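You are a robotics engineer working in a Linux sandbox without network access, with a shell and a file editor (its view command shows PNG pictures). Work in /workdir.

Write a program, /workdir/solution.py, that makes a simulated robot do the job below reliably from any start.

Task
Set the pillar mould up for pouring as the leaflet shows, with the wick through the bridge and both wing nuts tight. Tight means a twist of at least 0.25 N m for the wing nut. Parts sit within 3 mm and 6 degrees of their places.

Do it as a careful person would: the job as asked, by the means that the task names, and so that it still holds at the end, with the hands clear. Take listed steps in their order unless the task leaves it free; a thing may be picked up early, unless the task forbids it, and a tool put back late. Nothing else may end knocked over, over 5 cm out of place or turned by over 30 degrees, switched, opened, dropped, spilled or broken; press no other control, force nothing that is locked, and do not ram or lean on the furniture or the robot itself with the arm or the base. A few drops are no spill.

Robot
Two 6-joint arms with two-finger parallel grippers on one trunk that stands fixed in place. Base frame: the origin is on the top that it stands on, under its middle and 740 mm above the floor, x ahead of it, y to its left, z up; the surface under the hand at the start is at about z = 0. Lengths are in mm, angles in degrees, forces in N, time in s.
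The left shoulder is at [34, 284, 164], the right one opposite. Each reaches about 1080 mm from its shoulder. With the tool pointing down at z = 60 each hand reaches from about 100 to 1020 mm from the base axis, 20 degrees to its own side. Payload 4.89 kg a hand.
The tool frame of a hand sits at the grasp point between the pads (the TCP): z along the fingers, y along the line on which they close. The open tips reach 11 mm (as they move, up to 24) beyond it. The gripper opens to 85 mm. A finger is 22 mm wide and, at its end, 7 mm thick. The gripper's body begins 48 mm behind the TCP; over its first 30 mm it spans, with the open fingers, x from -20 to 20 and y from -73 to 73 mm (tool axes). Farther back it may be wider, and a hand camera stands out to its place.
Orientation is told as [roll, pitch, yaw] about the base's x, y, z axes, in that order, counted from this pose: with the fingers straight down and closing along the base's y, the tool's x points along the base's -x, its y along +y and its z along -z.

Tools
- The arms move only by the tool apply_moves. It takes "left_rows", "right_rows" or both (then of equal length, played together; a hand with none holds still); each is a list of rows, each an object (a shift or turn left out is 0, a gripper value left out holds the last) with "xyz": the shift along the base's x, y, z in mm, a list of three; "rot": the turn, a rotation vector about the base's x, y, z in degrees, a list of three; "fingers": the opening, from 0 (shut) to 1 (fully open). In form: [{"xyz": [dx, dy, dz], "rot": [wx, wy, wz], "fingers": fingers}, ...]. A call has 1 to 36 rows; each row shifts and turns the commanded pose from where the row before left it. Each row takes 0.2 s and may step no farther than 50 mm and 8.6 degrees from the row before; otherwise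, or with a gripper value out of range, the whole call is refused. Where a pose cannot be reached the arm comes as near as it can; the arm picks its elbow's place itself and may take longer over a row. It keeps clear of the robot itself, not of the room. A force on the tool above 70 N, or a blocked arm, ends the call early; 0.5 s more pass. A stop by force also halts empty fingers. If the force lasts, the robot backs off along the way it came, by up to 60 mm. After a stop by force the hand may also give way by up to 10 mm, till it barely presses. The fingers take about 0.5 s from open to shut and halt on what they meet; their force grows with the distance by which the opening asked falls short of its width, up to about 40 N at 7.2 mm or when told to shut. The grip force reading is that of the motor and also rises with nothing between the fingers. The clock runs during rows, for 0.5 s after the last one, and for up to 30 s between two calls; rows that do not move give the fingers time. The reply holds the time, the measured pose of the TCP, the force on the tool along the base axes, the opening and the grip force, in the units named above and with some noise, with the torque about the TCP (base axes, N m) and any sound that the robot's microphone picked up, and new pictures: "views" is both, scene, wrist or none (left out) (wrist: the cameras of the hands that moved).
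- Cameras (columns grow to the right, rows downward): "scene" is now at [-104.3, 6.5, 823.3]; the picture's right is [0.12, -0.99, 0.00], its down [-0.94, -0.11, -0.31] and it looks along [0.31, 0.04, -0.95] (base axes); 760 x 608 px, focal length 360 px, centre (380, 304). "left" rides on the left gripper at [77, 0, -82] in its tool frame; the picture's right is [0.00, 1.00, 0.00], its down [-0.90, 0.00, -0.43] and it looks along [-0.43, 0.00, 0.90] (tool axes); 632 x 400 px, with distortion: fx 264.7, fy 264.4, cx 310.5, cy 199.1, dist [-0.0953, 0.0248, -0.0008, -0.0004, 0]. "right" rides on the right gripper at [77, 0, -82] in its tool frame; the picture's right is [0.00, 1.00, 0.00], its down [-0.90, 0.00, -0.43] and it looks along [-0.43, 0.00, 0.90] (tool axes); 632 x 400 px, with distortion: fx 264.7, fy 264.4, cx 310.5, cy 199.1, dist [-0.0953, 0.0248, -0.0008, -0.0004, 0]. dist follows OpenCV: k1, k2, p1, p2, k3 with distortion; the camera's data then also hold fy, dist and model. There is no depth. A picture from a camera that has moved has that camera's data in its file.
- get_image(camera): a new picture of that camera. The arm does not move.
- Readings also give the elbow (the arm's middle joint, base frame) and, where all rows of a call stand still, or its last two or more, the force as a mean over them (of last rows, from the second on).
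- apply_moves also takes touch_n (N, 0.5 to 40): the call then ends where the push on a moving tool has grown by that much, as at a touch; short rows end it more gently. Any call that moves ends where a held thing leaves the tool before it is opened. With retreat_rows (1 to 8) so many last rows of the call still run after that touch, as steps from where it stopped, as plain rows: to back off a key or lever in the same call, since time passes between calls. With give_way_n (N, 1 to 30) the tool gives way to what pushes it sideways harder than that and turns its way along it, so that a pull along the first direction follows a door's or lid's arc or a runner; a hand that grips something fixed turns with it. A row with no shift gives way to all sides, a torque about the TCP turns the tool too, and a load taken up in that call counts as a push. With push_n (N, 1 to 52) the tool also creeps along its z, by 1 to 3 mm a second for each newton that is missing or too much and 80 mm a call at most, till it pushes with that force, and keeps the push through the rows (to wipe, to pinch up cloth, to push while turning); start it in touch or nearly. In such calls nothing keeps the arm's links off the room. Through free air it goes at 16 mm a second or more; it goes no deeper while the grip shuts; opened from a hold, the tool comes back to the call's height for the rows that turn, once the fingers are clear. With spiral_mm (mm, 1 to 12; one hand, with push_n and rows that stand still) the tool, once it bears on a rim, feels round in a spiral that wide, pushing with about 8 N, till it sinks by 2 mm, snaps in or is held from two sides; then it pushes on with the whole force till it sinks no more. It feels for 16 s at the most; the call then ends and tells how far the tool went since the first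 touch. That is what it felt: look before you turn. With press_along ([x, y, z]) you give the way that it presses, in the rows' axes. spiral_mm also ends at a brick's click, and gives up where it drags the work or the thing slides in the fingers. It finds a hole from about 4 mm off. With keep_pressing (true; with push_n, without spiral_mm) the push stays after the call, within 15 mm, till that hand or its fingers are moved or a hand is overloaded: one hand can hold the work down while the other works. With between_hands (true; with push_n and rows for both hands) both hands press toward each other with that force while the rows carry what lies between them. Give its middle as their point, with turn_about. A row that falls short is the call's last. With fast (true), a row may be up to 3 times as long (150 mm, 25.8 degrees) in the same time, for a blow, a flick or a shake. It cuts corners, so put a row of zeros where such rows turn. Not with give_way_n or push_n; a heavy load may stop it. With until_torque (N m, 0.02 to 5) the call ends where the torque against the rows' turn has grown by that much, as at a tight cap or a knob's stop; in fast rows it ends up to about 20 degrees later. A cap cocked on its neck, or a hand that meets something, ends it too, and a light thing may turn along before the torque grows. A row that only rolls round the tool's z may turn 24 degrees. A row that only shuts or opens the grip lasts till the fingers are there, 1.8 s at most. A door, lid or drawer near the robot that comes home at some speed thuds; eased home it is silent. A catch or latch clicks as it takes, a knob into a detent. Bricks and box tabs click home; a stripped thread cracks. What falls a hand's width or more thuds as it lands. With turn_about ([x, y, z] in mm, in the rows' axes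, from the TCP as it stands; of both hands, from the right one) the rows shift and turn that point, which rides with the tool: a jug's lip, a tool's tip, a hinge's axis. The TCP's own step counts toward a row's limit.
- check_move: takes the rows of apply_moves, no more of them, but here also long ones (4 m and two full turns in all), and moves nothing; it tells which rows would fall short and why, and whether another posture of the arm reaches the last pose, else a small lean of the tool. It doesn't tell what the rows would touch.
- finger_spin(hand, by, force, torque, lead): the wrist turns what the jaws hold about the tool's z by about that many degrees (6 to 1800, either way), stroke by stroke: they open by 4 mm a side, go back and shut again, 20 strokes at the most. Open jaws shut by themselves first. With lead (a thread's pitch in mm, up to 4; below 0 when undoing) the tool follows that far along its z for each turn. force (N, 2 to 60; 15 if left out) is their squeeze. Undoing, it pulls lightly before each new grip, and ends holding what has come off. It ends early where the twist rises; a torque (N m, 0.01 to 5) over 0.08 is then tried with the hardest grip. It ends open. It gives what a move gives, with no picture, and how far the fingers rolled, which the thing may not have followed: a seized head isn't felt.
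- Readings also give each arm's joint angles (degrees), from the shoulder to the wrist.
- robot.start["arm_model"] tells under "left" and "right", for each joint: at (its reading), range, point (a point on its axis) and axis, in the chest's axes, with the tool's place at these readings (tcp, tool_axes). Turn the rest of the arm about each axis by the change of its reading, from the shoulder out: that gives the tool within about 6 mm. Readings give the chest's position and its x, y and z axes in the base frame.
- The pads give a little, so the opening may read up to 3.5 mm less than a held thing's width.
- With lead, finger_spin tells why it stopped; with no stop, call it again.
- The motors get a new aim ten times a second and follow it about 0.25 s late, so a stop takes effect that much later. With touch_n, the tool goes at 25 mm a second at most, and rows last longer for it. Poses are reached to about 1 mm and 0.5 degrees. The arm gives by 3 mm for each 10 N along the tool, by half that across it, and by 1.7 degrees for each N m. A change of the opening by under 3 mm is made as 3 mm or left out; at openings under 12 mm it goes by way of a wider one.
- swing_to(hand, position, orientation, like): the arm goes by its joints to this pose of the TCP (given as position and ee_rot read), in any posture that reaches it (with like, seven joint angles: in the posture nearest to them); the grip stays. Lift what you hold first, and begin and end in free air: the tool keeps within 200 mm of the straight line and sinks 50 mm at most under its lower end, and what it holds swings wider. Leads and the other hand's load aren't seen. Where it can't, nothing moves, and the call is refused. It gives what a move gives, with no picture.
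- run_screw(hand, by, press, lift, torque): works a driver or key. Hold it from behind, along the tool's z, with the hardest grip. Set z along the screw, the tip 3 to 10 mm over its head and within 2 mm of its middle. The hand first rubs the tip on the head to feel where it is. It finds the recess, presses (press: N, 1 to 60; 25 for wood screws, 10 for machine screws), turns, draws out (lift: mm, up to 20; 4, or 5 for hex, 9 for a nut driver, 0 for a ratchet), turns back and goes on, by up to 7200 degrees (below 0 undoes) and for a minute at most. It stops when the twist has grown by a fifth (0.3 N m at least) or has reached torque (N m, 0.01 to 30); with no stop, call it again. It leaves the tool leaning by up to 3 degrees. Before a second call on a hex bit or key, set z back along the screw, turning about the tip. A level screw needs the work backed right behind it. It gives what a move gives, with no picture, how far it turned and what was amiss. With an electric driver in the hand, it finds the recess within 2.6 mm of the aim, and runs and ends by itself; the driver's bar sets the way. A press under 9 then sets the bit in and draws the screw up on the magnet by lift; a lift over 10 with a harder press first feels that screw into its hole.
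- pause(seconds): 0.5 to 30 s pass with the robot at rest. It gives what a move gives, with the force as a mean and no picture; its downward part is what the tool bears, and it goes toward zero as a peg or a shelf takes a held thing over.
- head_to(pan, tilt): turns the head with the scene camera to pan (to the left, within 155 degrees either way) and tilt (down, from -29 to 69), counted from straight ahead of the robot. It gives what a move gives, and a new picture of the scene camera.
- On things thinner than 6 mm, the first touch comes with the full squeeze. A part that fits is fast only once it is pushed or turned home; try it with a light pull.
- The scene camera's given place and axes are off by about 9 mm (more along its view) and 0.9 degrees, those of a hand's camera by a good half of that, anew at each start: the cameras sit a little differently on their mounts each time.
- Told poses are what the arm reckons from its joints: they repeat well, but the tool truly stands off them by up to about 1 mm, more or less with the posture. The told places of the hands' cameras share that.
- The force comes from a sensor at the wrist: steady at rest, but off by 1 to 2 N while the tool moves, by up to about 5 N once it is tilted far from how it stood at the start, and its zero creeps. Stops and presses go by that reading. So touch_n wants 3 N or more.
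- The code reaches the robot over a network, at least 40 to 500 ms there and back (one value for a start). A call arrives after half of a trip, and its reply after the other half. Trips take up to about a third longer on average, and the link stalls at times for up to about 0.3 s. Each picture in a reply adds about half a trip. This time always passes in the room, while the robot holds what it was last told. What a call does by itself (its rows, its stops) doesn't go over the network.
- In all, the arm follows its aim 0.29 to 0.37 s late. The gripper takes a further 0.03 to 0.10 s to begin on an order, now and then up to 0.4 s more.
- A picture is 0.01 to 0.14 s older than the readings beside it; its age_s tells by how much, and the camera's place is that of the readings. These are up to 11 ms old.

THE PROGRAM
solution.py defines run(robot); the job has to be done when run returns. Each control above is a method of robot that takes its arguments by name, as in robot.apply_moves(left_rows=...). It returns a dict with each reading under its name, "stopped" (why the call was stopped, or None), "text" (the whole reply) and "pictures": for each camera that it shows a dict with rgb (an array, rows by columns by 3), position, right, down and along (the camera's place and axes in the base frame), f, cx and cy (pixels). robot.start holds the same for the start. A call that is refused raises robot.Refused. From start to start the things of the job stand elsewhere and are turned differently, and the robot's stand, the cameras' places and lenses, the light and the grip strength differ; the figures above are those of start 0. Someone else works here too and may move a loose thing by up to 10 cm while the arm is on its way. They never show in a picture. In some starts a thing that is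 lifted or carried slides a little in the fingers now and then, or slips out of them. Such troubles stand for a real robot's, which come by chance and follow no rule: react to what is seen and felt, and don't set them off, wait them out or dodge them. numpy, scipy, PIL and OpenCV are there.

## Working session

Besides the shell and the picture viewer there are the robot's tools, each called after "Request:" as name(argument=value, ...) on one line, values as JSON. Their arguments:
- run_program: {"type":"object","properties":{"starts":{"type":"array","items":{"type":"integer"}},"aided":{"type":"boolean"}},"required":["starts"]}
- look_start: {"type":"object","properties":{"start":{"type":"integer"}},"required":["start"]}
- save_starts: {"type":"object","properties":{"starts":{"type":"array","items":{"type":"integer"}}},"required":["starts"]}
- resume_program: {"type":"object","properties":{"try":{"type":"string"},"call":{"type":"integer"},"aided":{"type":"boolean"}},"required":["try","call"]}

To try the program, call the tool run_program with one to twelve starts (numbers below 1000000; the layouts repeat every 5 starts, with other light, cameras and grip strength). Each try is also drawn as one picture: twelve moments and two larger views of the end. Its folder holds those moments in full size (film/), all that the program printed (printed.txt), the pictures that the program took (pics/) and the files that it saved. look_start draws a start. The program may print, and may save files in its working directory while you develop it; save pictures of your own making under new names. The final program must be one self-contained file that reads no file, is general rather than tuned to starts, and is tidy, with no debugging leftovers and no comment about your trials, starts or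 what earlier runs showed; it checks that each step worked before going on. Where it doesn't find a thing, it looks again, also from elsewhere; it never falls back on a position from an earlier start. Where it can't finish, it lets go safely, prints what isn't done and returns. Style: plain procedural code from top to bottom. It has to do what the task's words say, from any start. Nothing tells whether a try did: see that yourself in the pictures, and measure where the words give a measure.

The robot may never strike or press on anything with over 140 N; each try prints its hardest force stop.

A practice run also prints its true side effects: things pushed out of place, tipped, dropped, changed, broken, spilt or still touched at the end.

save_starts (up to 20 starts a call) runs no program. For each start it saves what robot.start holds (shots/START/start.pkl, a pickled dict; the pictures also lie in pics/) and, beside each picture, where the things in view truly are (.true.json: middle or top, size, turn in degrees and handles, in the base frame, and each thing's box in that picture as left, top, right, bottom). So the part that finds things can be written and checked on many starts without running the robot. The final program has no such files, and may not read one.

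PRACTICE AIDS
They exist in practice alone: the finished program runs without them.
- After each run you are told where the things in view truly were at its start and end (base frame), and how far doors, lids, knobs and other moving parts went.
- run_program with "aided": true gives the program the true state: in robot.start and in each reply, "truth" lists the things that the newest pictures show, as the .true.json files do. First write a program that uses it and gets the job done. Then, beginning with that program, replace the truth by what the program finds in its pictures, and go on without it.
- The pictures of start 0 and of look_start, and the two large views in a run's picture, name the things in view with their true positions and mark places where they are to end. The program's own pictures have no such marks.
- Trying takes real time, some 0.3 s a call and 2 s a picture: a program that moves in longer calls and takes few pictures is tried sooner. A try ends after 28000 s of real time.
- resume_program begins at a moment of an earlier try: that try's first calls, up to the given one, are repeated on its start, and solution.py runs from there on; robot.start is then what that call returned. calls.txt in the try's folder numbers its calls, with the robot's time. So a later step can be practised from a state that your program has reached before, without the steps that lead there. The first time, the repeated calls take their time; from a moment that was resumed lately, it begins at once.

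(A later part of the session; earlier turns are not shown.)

Request:
run_program(starts=[210,211,212,213,214,215,216,217,218,219])

```text
start 210: the program ran to its end; ended at 1114 s after 438 calls; force stops 0; side effects: none; picture: runs/055_start210/film.png
truly, at the start (base frame, mm): mould stand middle [188.0, 30.0, 71.0], turned -85.0 degrees; long wick middle [119.0, 203.0, 66.0], turned -86.0 degrees; mould shell middle [208.0, 300.0, 57.0], turned -86.0 degrees; mould shell middle [215.0, 212.0, 57.0], turned -86.0 degrees; orange clamp band middle [103.0, -167.0, 20.0], turned -83.0 degrees; blue pouring collar middle [113.0, -259.0, 23.0], turned -83.0 degrees; wick bridge middle [193.0, -203.0, 24.0], turned -83.0 degrees; wing nut middle [32.0, -182.0, 22.0], turned -83.0 degrees; wing nut middle [41.0, -261.0, 22.0], turned -83.0 degrees; pillar mould leaflet middle [441.0, 61.0, 133.0], turned -101.0 degrees; shell board middle [168.0, 253.0, 7.0], turned -86.0 degrees
truly, at the end (base frame, mm): mould stand middle [187.0, 30.0, 71.0], turned -84.0 degrees; pink mould seal middle [187.0, 30.0, 24.0], turned -75.0 degrees; long wick middle [187.0, 30.0, 84.0], turned -120.0 degrees; mould shell middle [173.0, 29.0, 62.0], turned 96.0 degrees; mould shell middle [201.0, 32.0, 62.0], turned -84.0 degrees; orange clamp band middle [187.0, 31.0, 69.0], turned -47.0 degrees; blue pouring collar middle [187.0, 30.0, 110.0], turned -123.0 degrees; wick bridge middle [187.0, 30.0, 125.0], turned -85.0 degrees; wing nut middle [193.0, -26.0, 139.0], turned 27.0 degrees; wing nut middle [182.0, 86.0, 139.0], turned 26.0 degrees; pillar mould leaflet middle [441.0, 61.0, 133.0], turned -101.0 degrees; shell board middle [168.0,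 253.0, 7.0], turned -86.0 degrees
seal: it is not where it was seen
nut: tightened to 0.68 N m
nut: tightened to 0.67 N m
The mould is set up and both wing nuts are tight.

start 211: the program ran to its end; ended at 1093 s after 407 calls; force stops 0; side effects: none; picture: runs/055_start211/film.png
truly, at the start (base frame, mm): mould stand middle [201.0, 7.0, 71.0], turned -57.0 degrees; pink mould seal middle [175.0, 294.0, 23.0], turned -110.0 degrees; long wick middle [147.0, 215.0, 66.0], turned -110.0 degrees; mould shell middle [267.0, 267.0, 57.0], turned -110.0 degrees; mould shell middle [237.0, 184.0, 57.0], turned -110.0 degrees; orange clamp band middle [105.0, -184.0, 20.0], turned -84.0 degrees; blue pouring collar middle [115.0, -276.0, 23.0], turned -84.0 degrees; wick bridge middle [195.0, -221.0, 24.0], turned -84.0 degrees; wing nut middle [34.0, -198.0, 22.0], turned -84.0 degrees; pillar mould leaflet middle [483.0, 58.0, 133.0], turned -88.0 degrees
truly, at the end (base frame, mm): mould stand middle [201.0, 7.0, 71.0], turned -57.0 degrees; pink mould seal middle [201.0, 8.0, 24.0], turned -120.0 degrees; long wick middle [201.0, 7.0, 84.0], turned -118.0 degrees; mould shell middle [189.0, 0.0, 62.0], turned 123.0 degrees; mould shell middle [212.0, 15.0, 62.0], turned -57.0 degrees; orange clamp band middle [201.0, 8.0, 69.0], turned -21.0 degrees; blue pouring collar middle [201.0, 8.0, 110.0], turned -22.0 degrees; wick bridge middle [201.0, 8.0, 125.0], turned -58.0 degrees; wing nut middle [231.0, -40.0, 139.0], turned 22.0 degrees; wing nut middle [171.0, 54.0, 139.0], turned 30.0 degrees; pillar mould leaflet middle [483.0, 58.0, 133.0], turned -88.0 degrees; shell board middle [211.0, 240.0, 7.0], turned -110.0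 degrees
nut: tightened to 0.81 N m
nut: tightened to 0.63 N m
The mould is set up and both wing nuts are tight.

start 212: the program ran to its end; ended at 1093 s after 409 calls; force stops 0; side effects: none; picture: runs/055_start212/film.png
truly, at the start (base frame, mm): mould stand middle [148.0, 25.0, 71.0], turned -90.0 degrees; pink mould seal middle [89.0, 267.0, 23.0], turned -81.0 degrees; long wick middle [102.0, 184.0, 66.0], turned -81.0 degrees; mould shell middle [183.0, 287.0, 57.0], turned -81.0 degrees; mould shell middle [196.0, 200.0, 57.0], turned -81.0 degrees; orange clamp band middle [99.0, -139.0, 20.0], turned -87.0 degrees; blue pouring collar middle [104.0, -231.0, 23.0], turned -87.0 degrees; wick bridge middle [188.0, -180.0, 24.0], turned -87.0 degrees; wing nut middle [28.0, -149.0, 22.0], turned -87.0 degrees; wing nut middle [32.0, -229.0, 22.0], turned -87.0 degrees; pillar mould leaflet middle [482.0, -74.0, 133.0], turned -82.0 degrees; collar board middle [110.0, -184.0, 11.0], turned -87.0 degrees
truly, at the end (base frame, mm): mould stand middle [146.0, 25.0, 71.0], turned -90.0 degrees; pink mould seal middle [146.0, 26.0, 24.0], turned -93.0 degrees; long wick middle [146.0, 25.0, 84.0], turned -120.0 degrees; mould shell middle [133.0, 25.0, 62.0], turned 92.0 degrees; mould shell middle [160.0, 26.0, 62.0], turned -89.0 degrees; orange clamp band middle [147.0, 26.0, 69.0], turned -85.0 degrees; blue pouring collar middle [147.0, 26.0, 110.0], turned -87.0 degrees; wick bridge middle [147.0, 25.0, 125.0], turned -90.0 degrees; wing nut middle [147.0, -31.0, 139.0], turned 29.0 degrees; wing nut middle [146.0, 81.0, 139.0], turned 27.0 degrees; pillar mould leaflet middle [482.0, -74.0, 133.0], turned -82.0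 degrees; shell board middle [146.0, 237.0, 7.0], turned -81.0 degrees
nut: tightened to 0.65 N m
nut: tightened to 0.83 N m
The mould is set up and both wing nuts are tight.

start 213: the program ran to its end; ended at 1039 s after 409 calls; force stops 0; side effects: none; picture: runs/055_start213/film.png
truly, at the start (base frame, mm): mould stand middle [152.0, 19.0, 71.0], turned -88.0 degrees; pink mould seal middle [162.0, 298.0, 23.0], turned -100.0 degrees; long wick middle [147.0, 216.0, 66.0], turned -100.0 degrees; mould shell middle [258.0, 287.0, 57.0], turned -100.0 degrees; mould shell middle [242.0, 200.0, 57.0], turned -100.0 degrees; orange clamp band middle [169.0, -139.0, 20.0], turned -100.0 degrees; blue pouring collar middle [154.0, -230.0, 23.0], turned -100.0 degrees; wing nut middle [97.0, -133.0, 22.0], turned -100.0 degrees; wing nut middle [84.0, -212.0, 22.0], turned -100.0 degrees; pillar mould leaflet middle [476.0, 30.0, 133.0], turned -101.0 degrees; room door lever middle [563.0, 711.0, 281.0], turned to -0.0 degrees (shut 0.0, open 40.0)
truly, at the end (base frame, mm): mould stand middle [153.0, 21.0, 71.0], turned -89.0 degrees; pink mould seal middle [153.0, 21.0, 24.0], turned -141.0 degrees; long wick middle [154.0, 21.0, 84.0], turned -142.0 degrees; mould shell middle [140.0, 21.0, 62.0], turned 91.0 degrees; mould shell middle [167.0, 22.0, 62.0], turned -89.0 degrees; orange clamp band middle [153.0, 22.0, 69.0], turned -68.0 degrees; blue pouring collar middle [154.0, 21.0, 110.0], turned -99.0 degrees; wick bridge middle [153.0, 21.0, 125.0], turned -89.0 degrees; wing nut middle [154.0, -35.0, 139.0], turned 30.0 degrees; wing nut middle [152.0, 77.0, 139.0], turned 31.0 degrees; pillar mould leaflet middle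 [476.0, 30.0, 133.0], turned -101.0 degrees; shell board middle [207.0, 252.0, 7.0], turned -100.0 degrees
truly, parts that move: room door lever turns from 0 (shut) to 40 (open) degrees: -0 at the start, -0 to -0 on the way, -0 at the end
nut: tightened to 0.63 N m
nut: tightened to 0.68 N m
The mould is set up and both wing nuts are tight.

start 214: the program ran to its end; ended at 1094 s after 406 calls; force stops 0; side effects: none; picture: runs/055_start214/film.png
truly, at the start (base frame, mm): mould stand middle [143.0, 19.0, 71.0], turned -90.0 degrees; pink mould seal middle [151.0, 292.0, 23.0], turned -103.0 degrees; long wick middle [132.0, 210.0, 66.0], turned -103.0 degrees; mould shell middle [246.0, 277.0, 57.0], turned -103.0 degrees; mould shell middle [226.0, 191.0, 57.0], turned -103.0 degrees; orange clamp band middle [91.0, -157.0, 20.0], turned -74.0 degrees; blue pouring collar middle [116.0, -246.0, 23.0], turned -74.0 degrees; wick bridge middle [186.0, -178.0, 24.0], turned -74.0 degrees; wing nut middle [23.0, -183.0, 22.0], turned -74.0 degrees; pillar mould leaflet middle [462.0, 125.0, 133.0], turned -81.0 degrees
truly, at the end (base frame, mm): mould stand middle [142.0, 19.0, 71.0], turned -90.0 degrees; pink mould seal middle [143.0, 20.0, 24.0], turned 170.0 degrees; long wick middle [142.0, 20.0, 84.0], turned -145.0 degrees; mould shell middle [129.0, 20.0, 62.0], turned 90.0 degrees; mould shell middle [156.0, 20.0, 62.0], turned -90.0 degrees; orange clamp band middle [142.0, 20.0, 69.0], turned -45.0 degrees; blue pouring collar middle [142.0, 20.0, 110.0], turned -45.0 degrees; wick bridge middle [143.0, 19.0, 125.0], turned -90.0 degrees; wing nut middle [142.0, -37.0, 139.0], turned 27.0 degrees; wing nut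 middle [143.0, 75.0, 139.0], turned 25.0 degrees; pillar mould leaflet middle [462.0, 125.0, 133.0], turned -81.0 degrees; shell board middle [193.0, 244.0, 7.0], turned -103.0 degrees
nut: tightened to 0.64 N m
nut: tightened to 0.76 N m
The mould is set up and both wing nuts are tight.

start 215: the program ran to its end; ended at 1167 s after 429 calls; force stops 0; side effects: none; picture: runs/055_start215/film.png
truly, at the start (base frame, mm): mould stand middle [188.0, 30.0, 71.0], turned -85.0 degrees; long wick middle [119.0, 203.0, 66.0], turned -86.0 degrees; mould shell middle [208.0, 300.0, 57.0], turned -86.0 degrees; mould shell middle [215.0, 212.0, 57.0], turned -86.0 degrees; orange clamp band middle [103.0, -167.0, 20.0], turned -83.0 degrees; blue pouring collar middle [113.0, -259.0, 23.0], turned -83.0 degrees; wick bridge middle [193.0, -203.0, 24.0], turned -83.0 degrees; wing nut middle [32.0, -182.0, 22.0], turned -83.0 degrees; wing nut middle [41.0, -261.0, 22.0], turned -83.0 degrees; pillar mould leaflet middle [441.0, 61.0, 133.0], turned -101.0 degrees; shell board middle [168.0, 253.0, 7.0], turned -86.0 degrees
truly, at the end (base frame, mm): mould stand middle [187.0, 32.0, 71.0], turned -85.0 degrees; pink mould seal middle [188.0, 32.0, 24.0], turned 179.0 degrees; long wick middle [188.0, 32.0, 84.0], turned -118.0 degrees; mould shell middle [174.0, 31.0, 62.0], turned 96.0 degrees; mould shell middle [201.0, 34.0, 62.0], turned -84.0 degrees; orange clamp band middle [188.0, 32.0, 69.0], turned -47.0 degrees; blue pouring collar middle [188.0, 32.0, 110.0], turned -124.0 degrees; wick bridge middle [188.0, 32.0, 125.0], turned -85.0 degrees; wing nut middle [193.0, -24.0, 139.0], turned 28.0 degrees; wing nut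 middle [182.0, 87.0, 139.0], turned 29.0 degrees; pillar mould leaflet middle [441.0, 61.0, 133.0], turned -101.0 degrees; shell board middle [168.0, 253.0, 7.0], turned -86.0 degrees
collar: it is not where it was seen
nut: tightened to 0.63 N m
nut: tightened to 0.71 N m
The mould is set up and both wing nuts are tight.

start 216: the program ran to its end; ended at 1445 s after 488 calls; force stops 0; side effects: none; picture: runs/055_start216/film.png
truly, at the start (base frame, mm): mould stand middle [201.0, 7.0, 71.0], turned -57.0 degrees; pink mould seal middle [175.0, 294.0, 23.0], turned -110.0 degrees; long wick middle [147.0, 215.0, 66.0], turned -110.0 degrees; mould shell middle [267.0, 267.0, 57.0], turned -110.0 degrees; mould shell middle [237.0, 184.0, 57.0], turned -110.0 degrees; orange clamp band middle [105.0, -184.0, 20.0], turned -84.0 degrees; blue pouring collar middle [115.0, -276.0, 23.0], turned -84.0 degrees; wick bridge middle [195.0, -221.0, 24.0], turned -84.0 degrees; wing nut middle [34.0, -198.0, 22.0], turned -84.0 degrees; pillar mould leaflet middle [483.0, 58.0, 133.0], turned -88.0 degrees; shell board middle [211.0, 240.0, 7.0], turned -110.0 degrees
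truly, at the end (base frame, mm): mould stand middle [202.0, 7.0, 71.0], turned -57.0 degrees; pink mould seal middle [202.0, 7.0, 24.0], turned -15.0 degrees; long wick middle [202.0, 7.0, 84.0], turned -118.0 degrees; mould shell middle [191.0, 0.0, 62.0], turned 123.0 degrees; mould shell middle [214.0, 16.0, 62.0], turned -56.0 degrees; orange clamp band middle [202.0, 8.0, 69.0], turned -20.0 degrees; blue pouring collar middle [202.0, 8.0, 110.0], turned -49.0 degrees; wick bridge middle [202.0, 7.0, 125.0], turned -57.0 degrees; wing nut middle [233.0, -39.0, 139.0], turned 28.0 degrees; wing nut middle [171.0, 54.0, 139.0], turned 27.0 degrees; pillar mould leaflet middle [483.0, 58.0, 133.0], turned -88.0 degrees; shell board middle [211.0, 241.0, 7.0], turned -110.0 degrees
seal: it does not sit on its seat
seal: it does not sit on its seat
seal: it is not where it was seen
nut: tightened to 0.71 N m
nut: tightened to 0.66 N m
The mould is set up and both wing nuts are tight.

start 217: the program ran to its end; ended at 1307 s after 528 calls; force stops 0; side effects: none; picture: runs/055_start217/film.png
truly, at the start (base frame, mm): mould stand middle [148.0, 25.0, 71.0], turned -90.0 degrees; pink mould seal middle [89.0, 267.0, 23.0], turned -81.0 degrees; long wick middle [102.0, 184.0, 66.0], turned -81.0 degrees; mould shell middle [183.0, 287.0, 57.0], turned -81.0 degrees; mould shell middle [196.0, 200.0, 57.0], turned -81.0 degrees; orange clamp band middle [99.0, -139.0, 20.0], turned -87.0 degrees; blue pouring collar middle [104.0, -231.0, 23.0], turned -87.0 degrees; wick bridge middle [188.0, -180.0, 24.0], turned -87.0 degrees; wing nut middle [28.0, -149.0, 22.0], turned -87.0 degrees; wing nut middle [32.0, -229.0, 22.0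], turned -87.0 degrees; pillar mould leaflet middle [482.0, -74.0, 133.0], turned -82.0 degrees; collar board middle [110.0, -184.0, 11.0], turned -87.0 degrees
truly, at the end (base frame, mm): mould stand middle [148.0, 25.0, 71.0], turned -90.0 degrees; pink mould seal middle [148.0, 26.0, 24.0], turned -93.0 degrees; long wick middle [148.0, 26.0, 84.0], turned -122.0 degrees; mould shell middle [134.0, 26.0, 62.0], turned 88.0 degrees; mould shell middle [162.0, 25.0, 62.0], turned -91.0 degrees; orange clamp band middle [148.0, 25.0, 69.0], turned -132.0 degrees; blue pouring collar middle [148.0, 25.0, 110.0], turned -132.0 degrees; wick bridge middle [148.0, 25.0, 125.0], turned -90.0 degrees; wing nut middle [148.0, -31.0, 139.0], turned 27.0 degrees; wing nut middle [147.0, 81.0, 139.0], turned 28.0 degrees; pillar mould leaflet middle [482.0, -74.0, 133.0], turned -82.0 degrees; shell board middle [146.0, 237.0, 7.0], turned -81.0 degrees
shell: the arm was stopped on its way: stopped in row 9 (right hand): the held thing left the tool; the commanded pose is now the measured one
shell: the arm was stopped on its way: stopped in row 7 (right hand): the held thing left the tool; the commanded pose is now the measured one
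shell: the arm was stopped on its way: stopped in row 34 (right hand): the held thing left the tool; the commanded pose is now the measured one
nut: tightened to 0.68 N m
nut: tightened to 0.66 N m
The mould is set up and both wing nuts are tight.

start 218: the program ran to its end; ended at 1024 s after 403 calls; force stops 0; side effects: none; picture: runs/055_start218/film.png
truly, at the start (base frame, mm): mould stand middle [152.0, 19.0, 71.0], turned -88.0 degrees; pink mould seal middle [162.0, 298.0, 23.0], turned -100.0 degrees; long wick middle [147.0, 216.0, 66.0], turned -100.0 degrees; mould shell middle [258.0, 287.0, 57.0], turned -100.0 degrees; mould shell middle [242.0, 200.0, 57.0], turned -100.0 degrees; orange clamp band middle [169.0, -139.0, 20.0], turned -100.0 degrees; blue pouring collar middle [154.0, -230.0, 23.0], turned -100.0 degrees; wick bridge middle [246.0, -199.0, 24.0], turned -100.0 degrees; wing nut middle [97.0, -133.0, 22.0], turned -100.0 degrees; wing nut middle [84.0, -212.0, 22.0], turned -100.0 degrees; pillar mould leaflet middle [476.0, 30.0, 133.0], turned -101.0 degrees
truly, at the end (base frame, mm): mould stand middle [153.0, 22.0, 71.0], turned -88.0 degrees; pink mould seal middle [153.0, 21.0, 24.0], turned -141.0 degrees; long wick middle [152.0, 21.0, 84.0], turned -141.0 degrees; mould shell middle [139.0, 21.0, 62.0], turned 91.0 degrees; mould shell middle [167.0, 22.0, 62.0], turned -88.0 degrees; orange clamp band middle [153.0, 21.0, 69.0], turned -68.0 degrees; blue pouring collar middle [153.0, 21.0, 110.0], turned -98.0 degrees; wick bridge middle [153.0, 21.0, 125.0], turned -88.0 degrees; wing nut middle [154.0, -34.0, 139.0], turned 32.0 degrees; wing nut middle [151.0, 77.0, 139.0],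 turned 29.0 degrees; pillar mould leaflet middle [476.0, 30.0, 133.0], turned -101.0 degrees; shell board middle [206.0, 252.0, 7.0], turned -100.0 degrees
nut: tightened to 0.64 N m
nut: tightened to 0.67 N m
The mould is set up and both wing nuts are tight.

start 219: the program ran to its end; ended at 1000 s after 408 calls; force stops 0; side effects: none; picture: runs/055_start219/film.png
truly, at the start (base frame, mm): mould stand middle [143.0, 19.0, 71.0], turned -90.0 degrees; pink mould seal middle [151.0, 292.0, 23.0], turned -103.0 degrees; long wick middle [132.0, 210.0, 66.0], turned -103.0 degrees; mould shell middle [246.0, 277.0, 57.0], turned -103.0 degrees; mould shell middle [226.0, 191.0, 57.0], turned -103.0 degrees; orange clamp band middle [91.0, -157.0, 20.0], turned -74.0 degrees; blue pouring collar middle [116.0, -246.0, 23.0], turned -74.0 degrees; wick bridge middle [186.0, -178.0, 24.0], turned -74.0 degrees; wing nut middle [23.0, -183.0, 22.0], turned -74.0 degrees; pillar mould leaflet middle [462.0, 125.0, 133.0], turned -81.0 degrees
truly, at the end (base frame, mm): mould stand middle [142.0, 19.0, 71.0], turned -90.0 degrees; pink mould seal middle [142.0, 20.0, 24.0], turned 169.0 degrees; long wick middle [142.0, 20.0, 84.0], turned -145.0 degrees; mould shell middle [128.0, 20.0, 62.0], turned 89.0 degrees; mould shell middle [156.0, 20.0, 62.0], turned -91.0 degrees; orange clamp band middle [142.0, 20.0, 69.0], turned -45.0 degrees; blue pouring collar middle [142.0, 20.0, 110.0], turned -45.0 degrees; wick bridge middle [142.0, 19.0, 125.0], turned -90.0 degrees; wing nut middle [142.0, -37.0, 139.0], turned 28.0 degrees; wing nut middle [143.0, 75.0, 139.0], turned 28.0 degrees; pillar mould leaflet middle [462.0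, 125.0, 133.0], turned -81.0 degrees; shell board middle [193.0, 244.0, 7.0], turned -103.0 degrees
nut: tightened to 0.64 N m
nut: tightened to 0.70 N m
The mould is set up and both wing nuts are tight.
```

```bash
cd /workdir; cp solution.py dev/solution_v9_clean.py; ls runs/055_start216/film | tail -4; python - <<'E'
import cv2,glob,json,numpy as np
ims=[]
for s in range(210,220):
    f=sorted(glob.glob(f'/workdir/runs/055_start{s}/pics/*left.png'))[-1]
    im=cv2.imread(f)[130:390,170:450]; im=cv2.resize(im,(300,280),interpolation=cv2.INTER_CUBIC)
    cv2.putText(im,str(s),(5,20),0,0.7,(0,255,255),2); ims.append(im)
cv2.imwrite('/workdir/tmp/ends.png',np.vstack([np.hstack(ims[:5]),np.hstack(ims[5:])]))
E
```

```text
08_912s.png
09_1071s.png
10_1252s.png
11_1445s.png
```

View /workdir/tmp/ends.png

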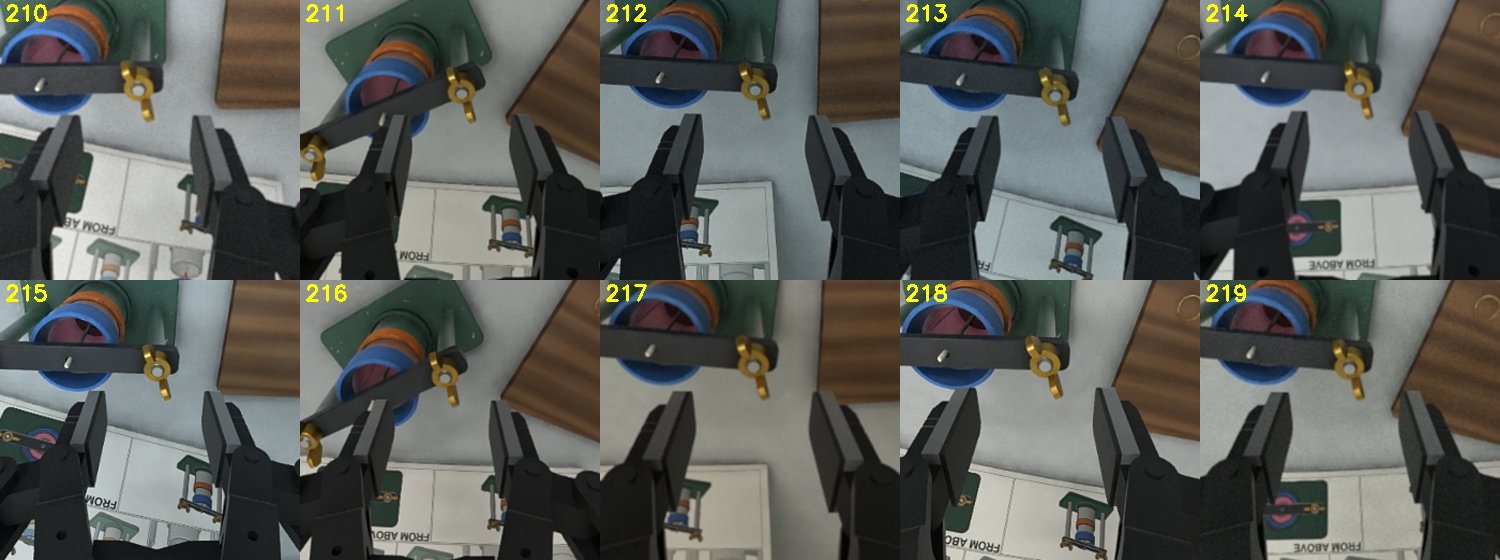

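View /workdir/runs/055_start216/film.png

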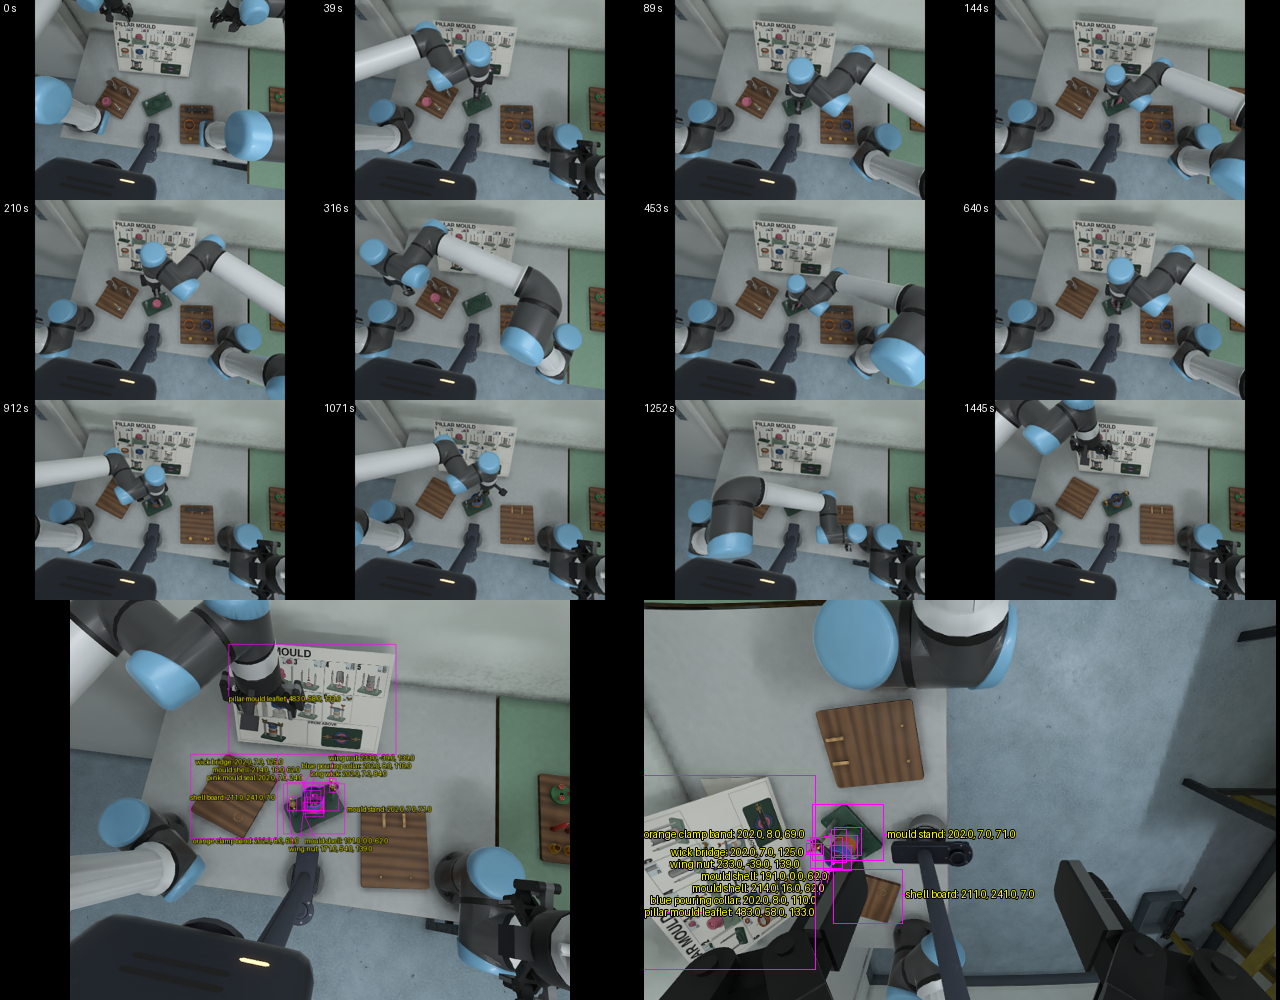

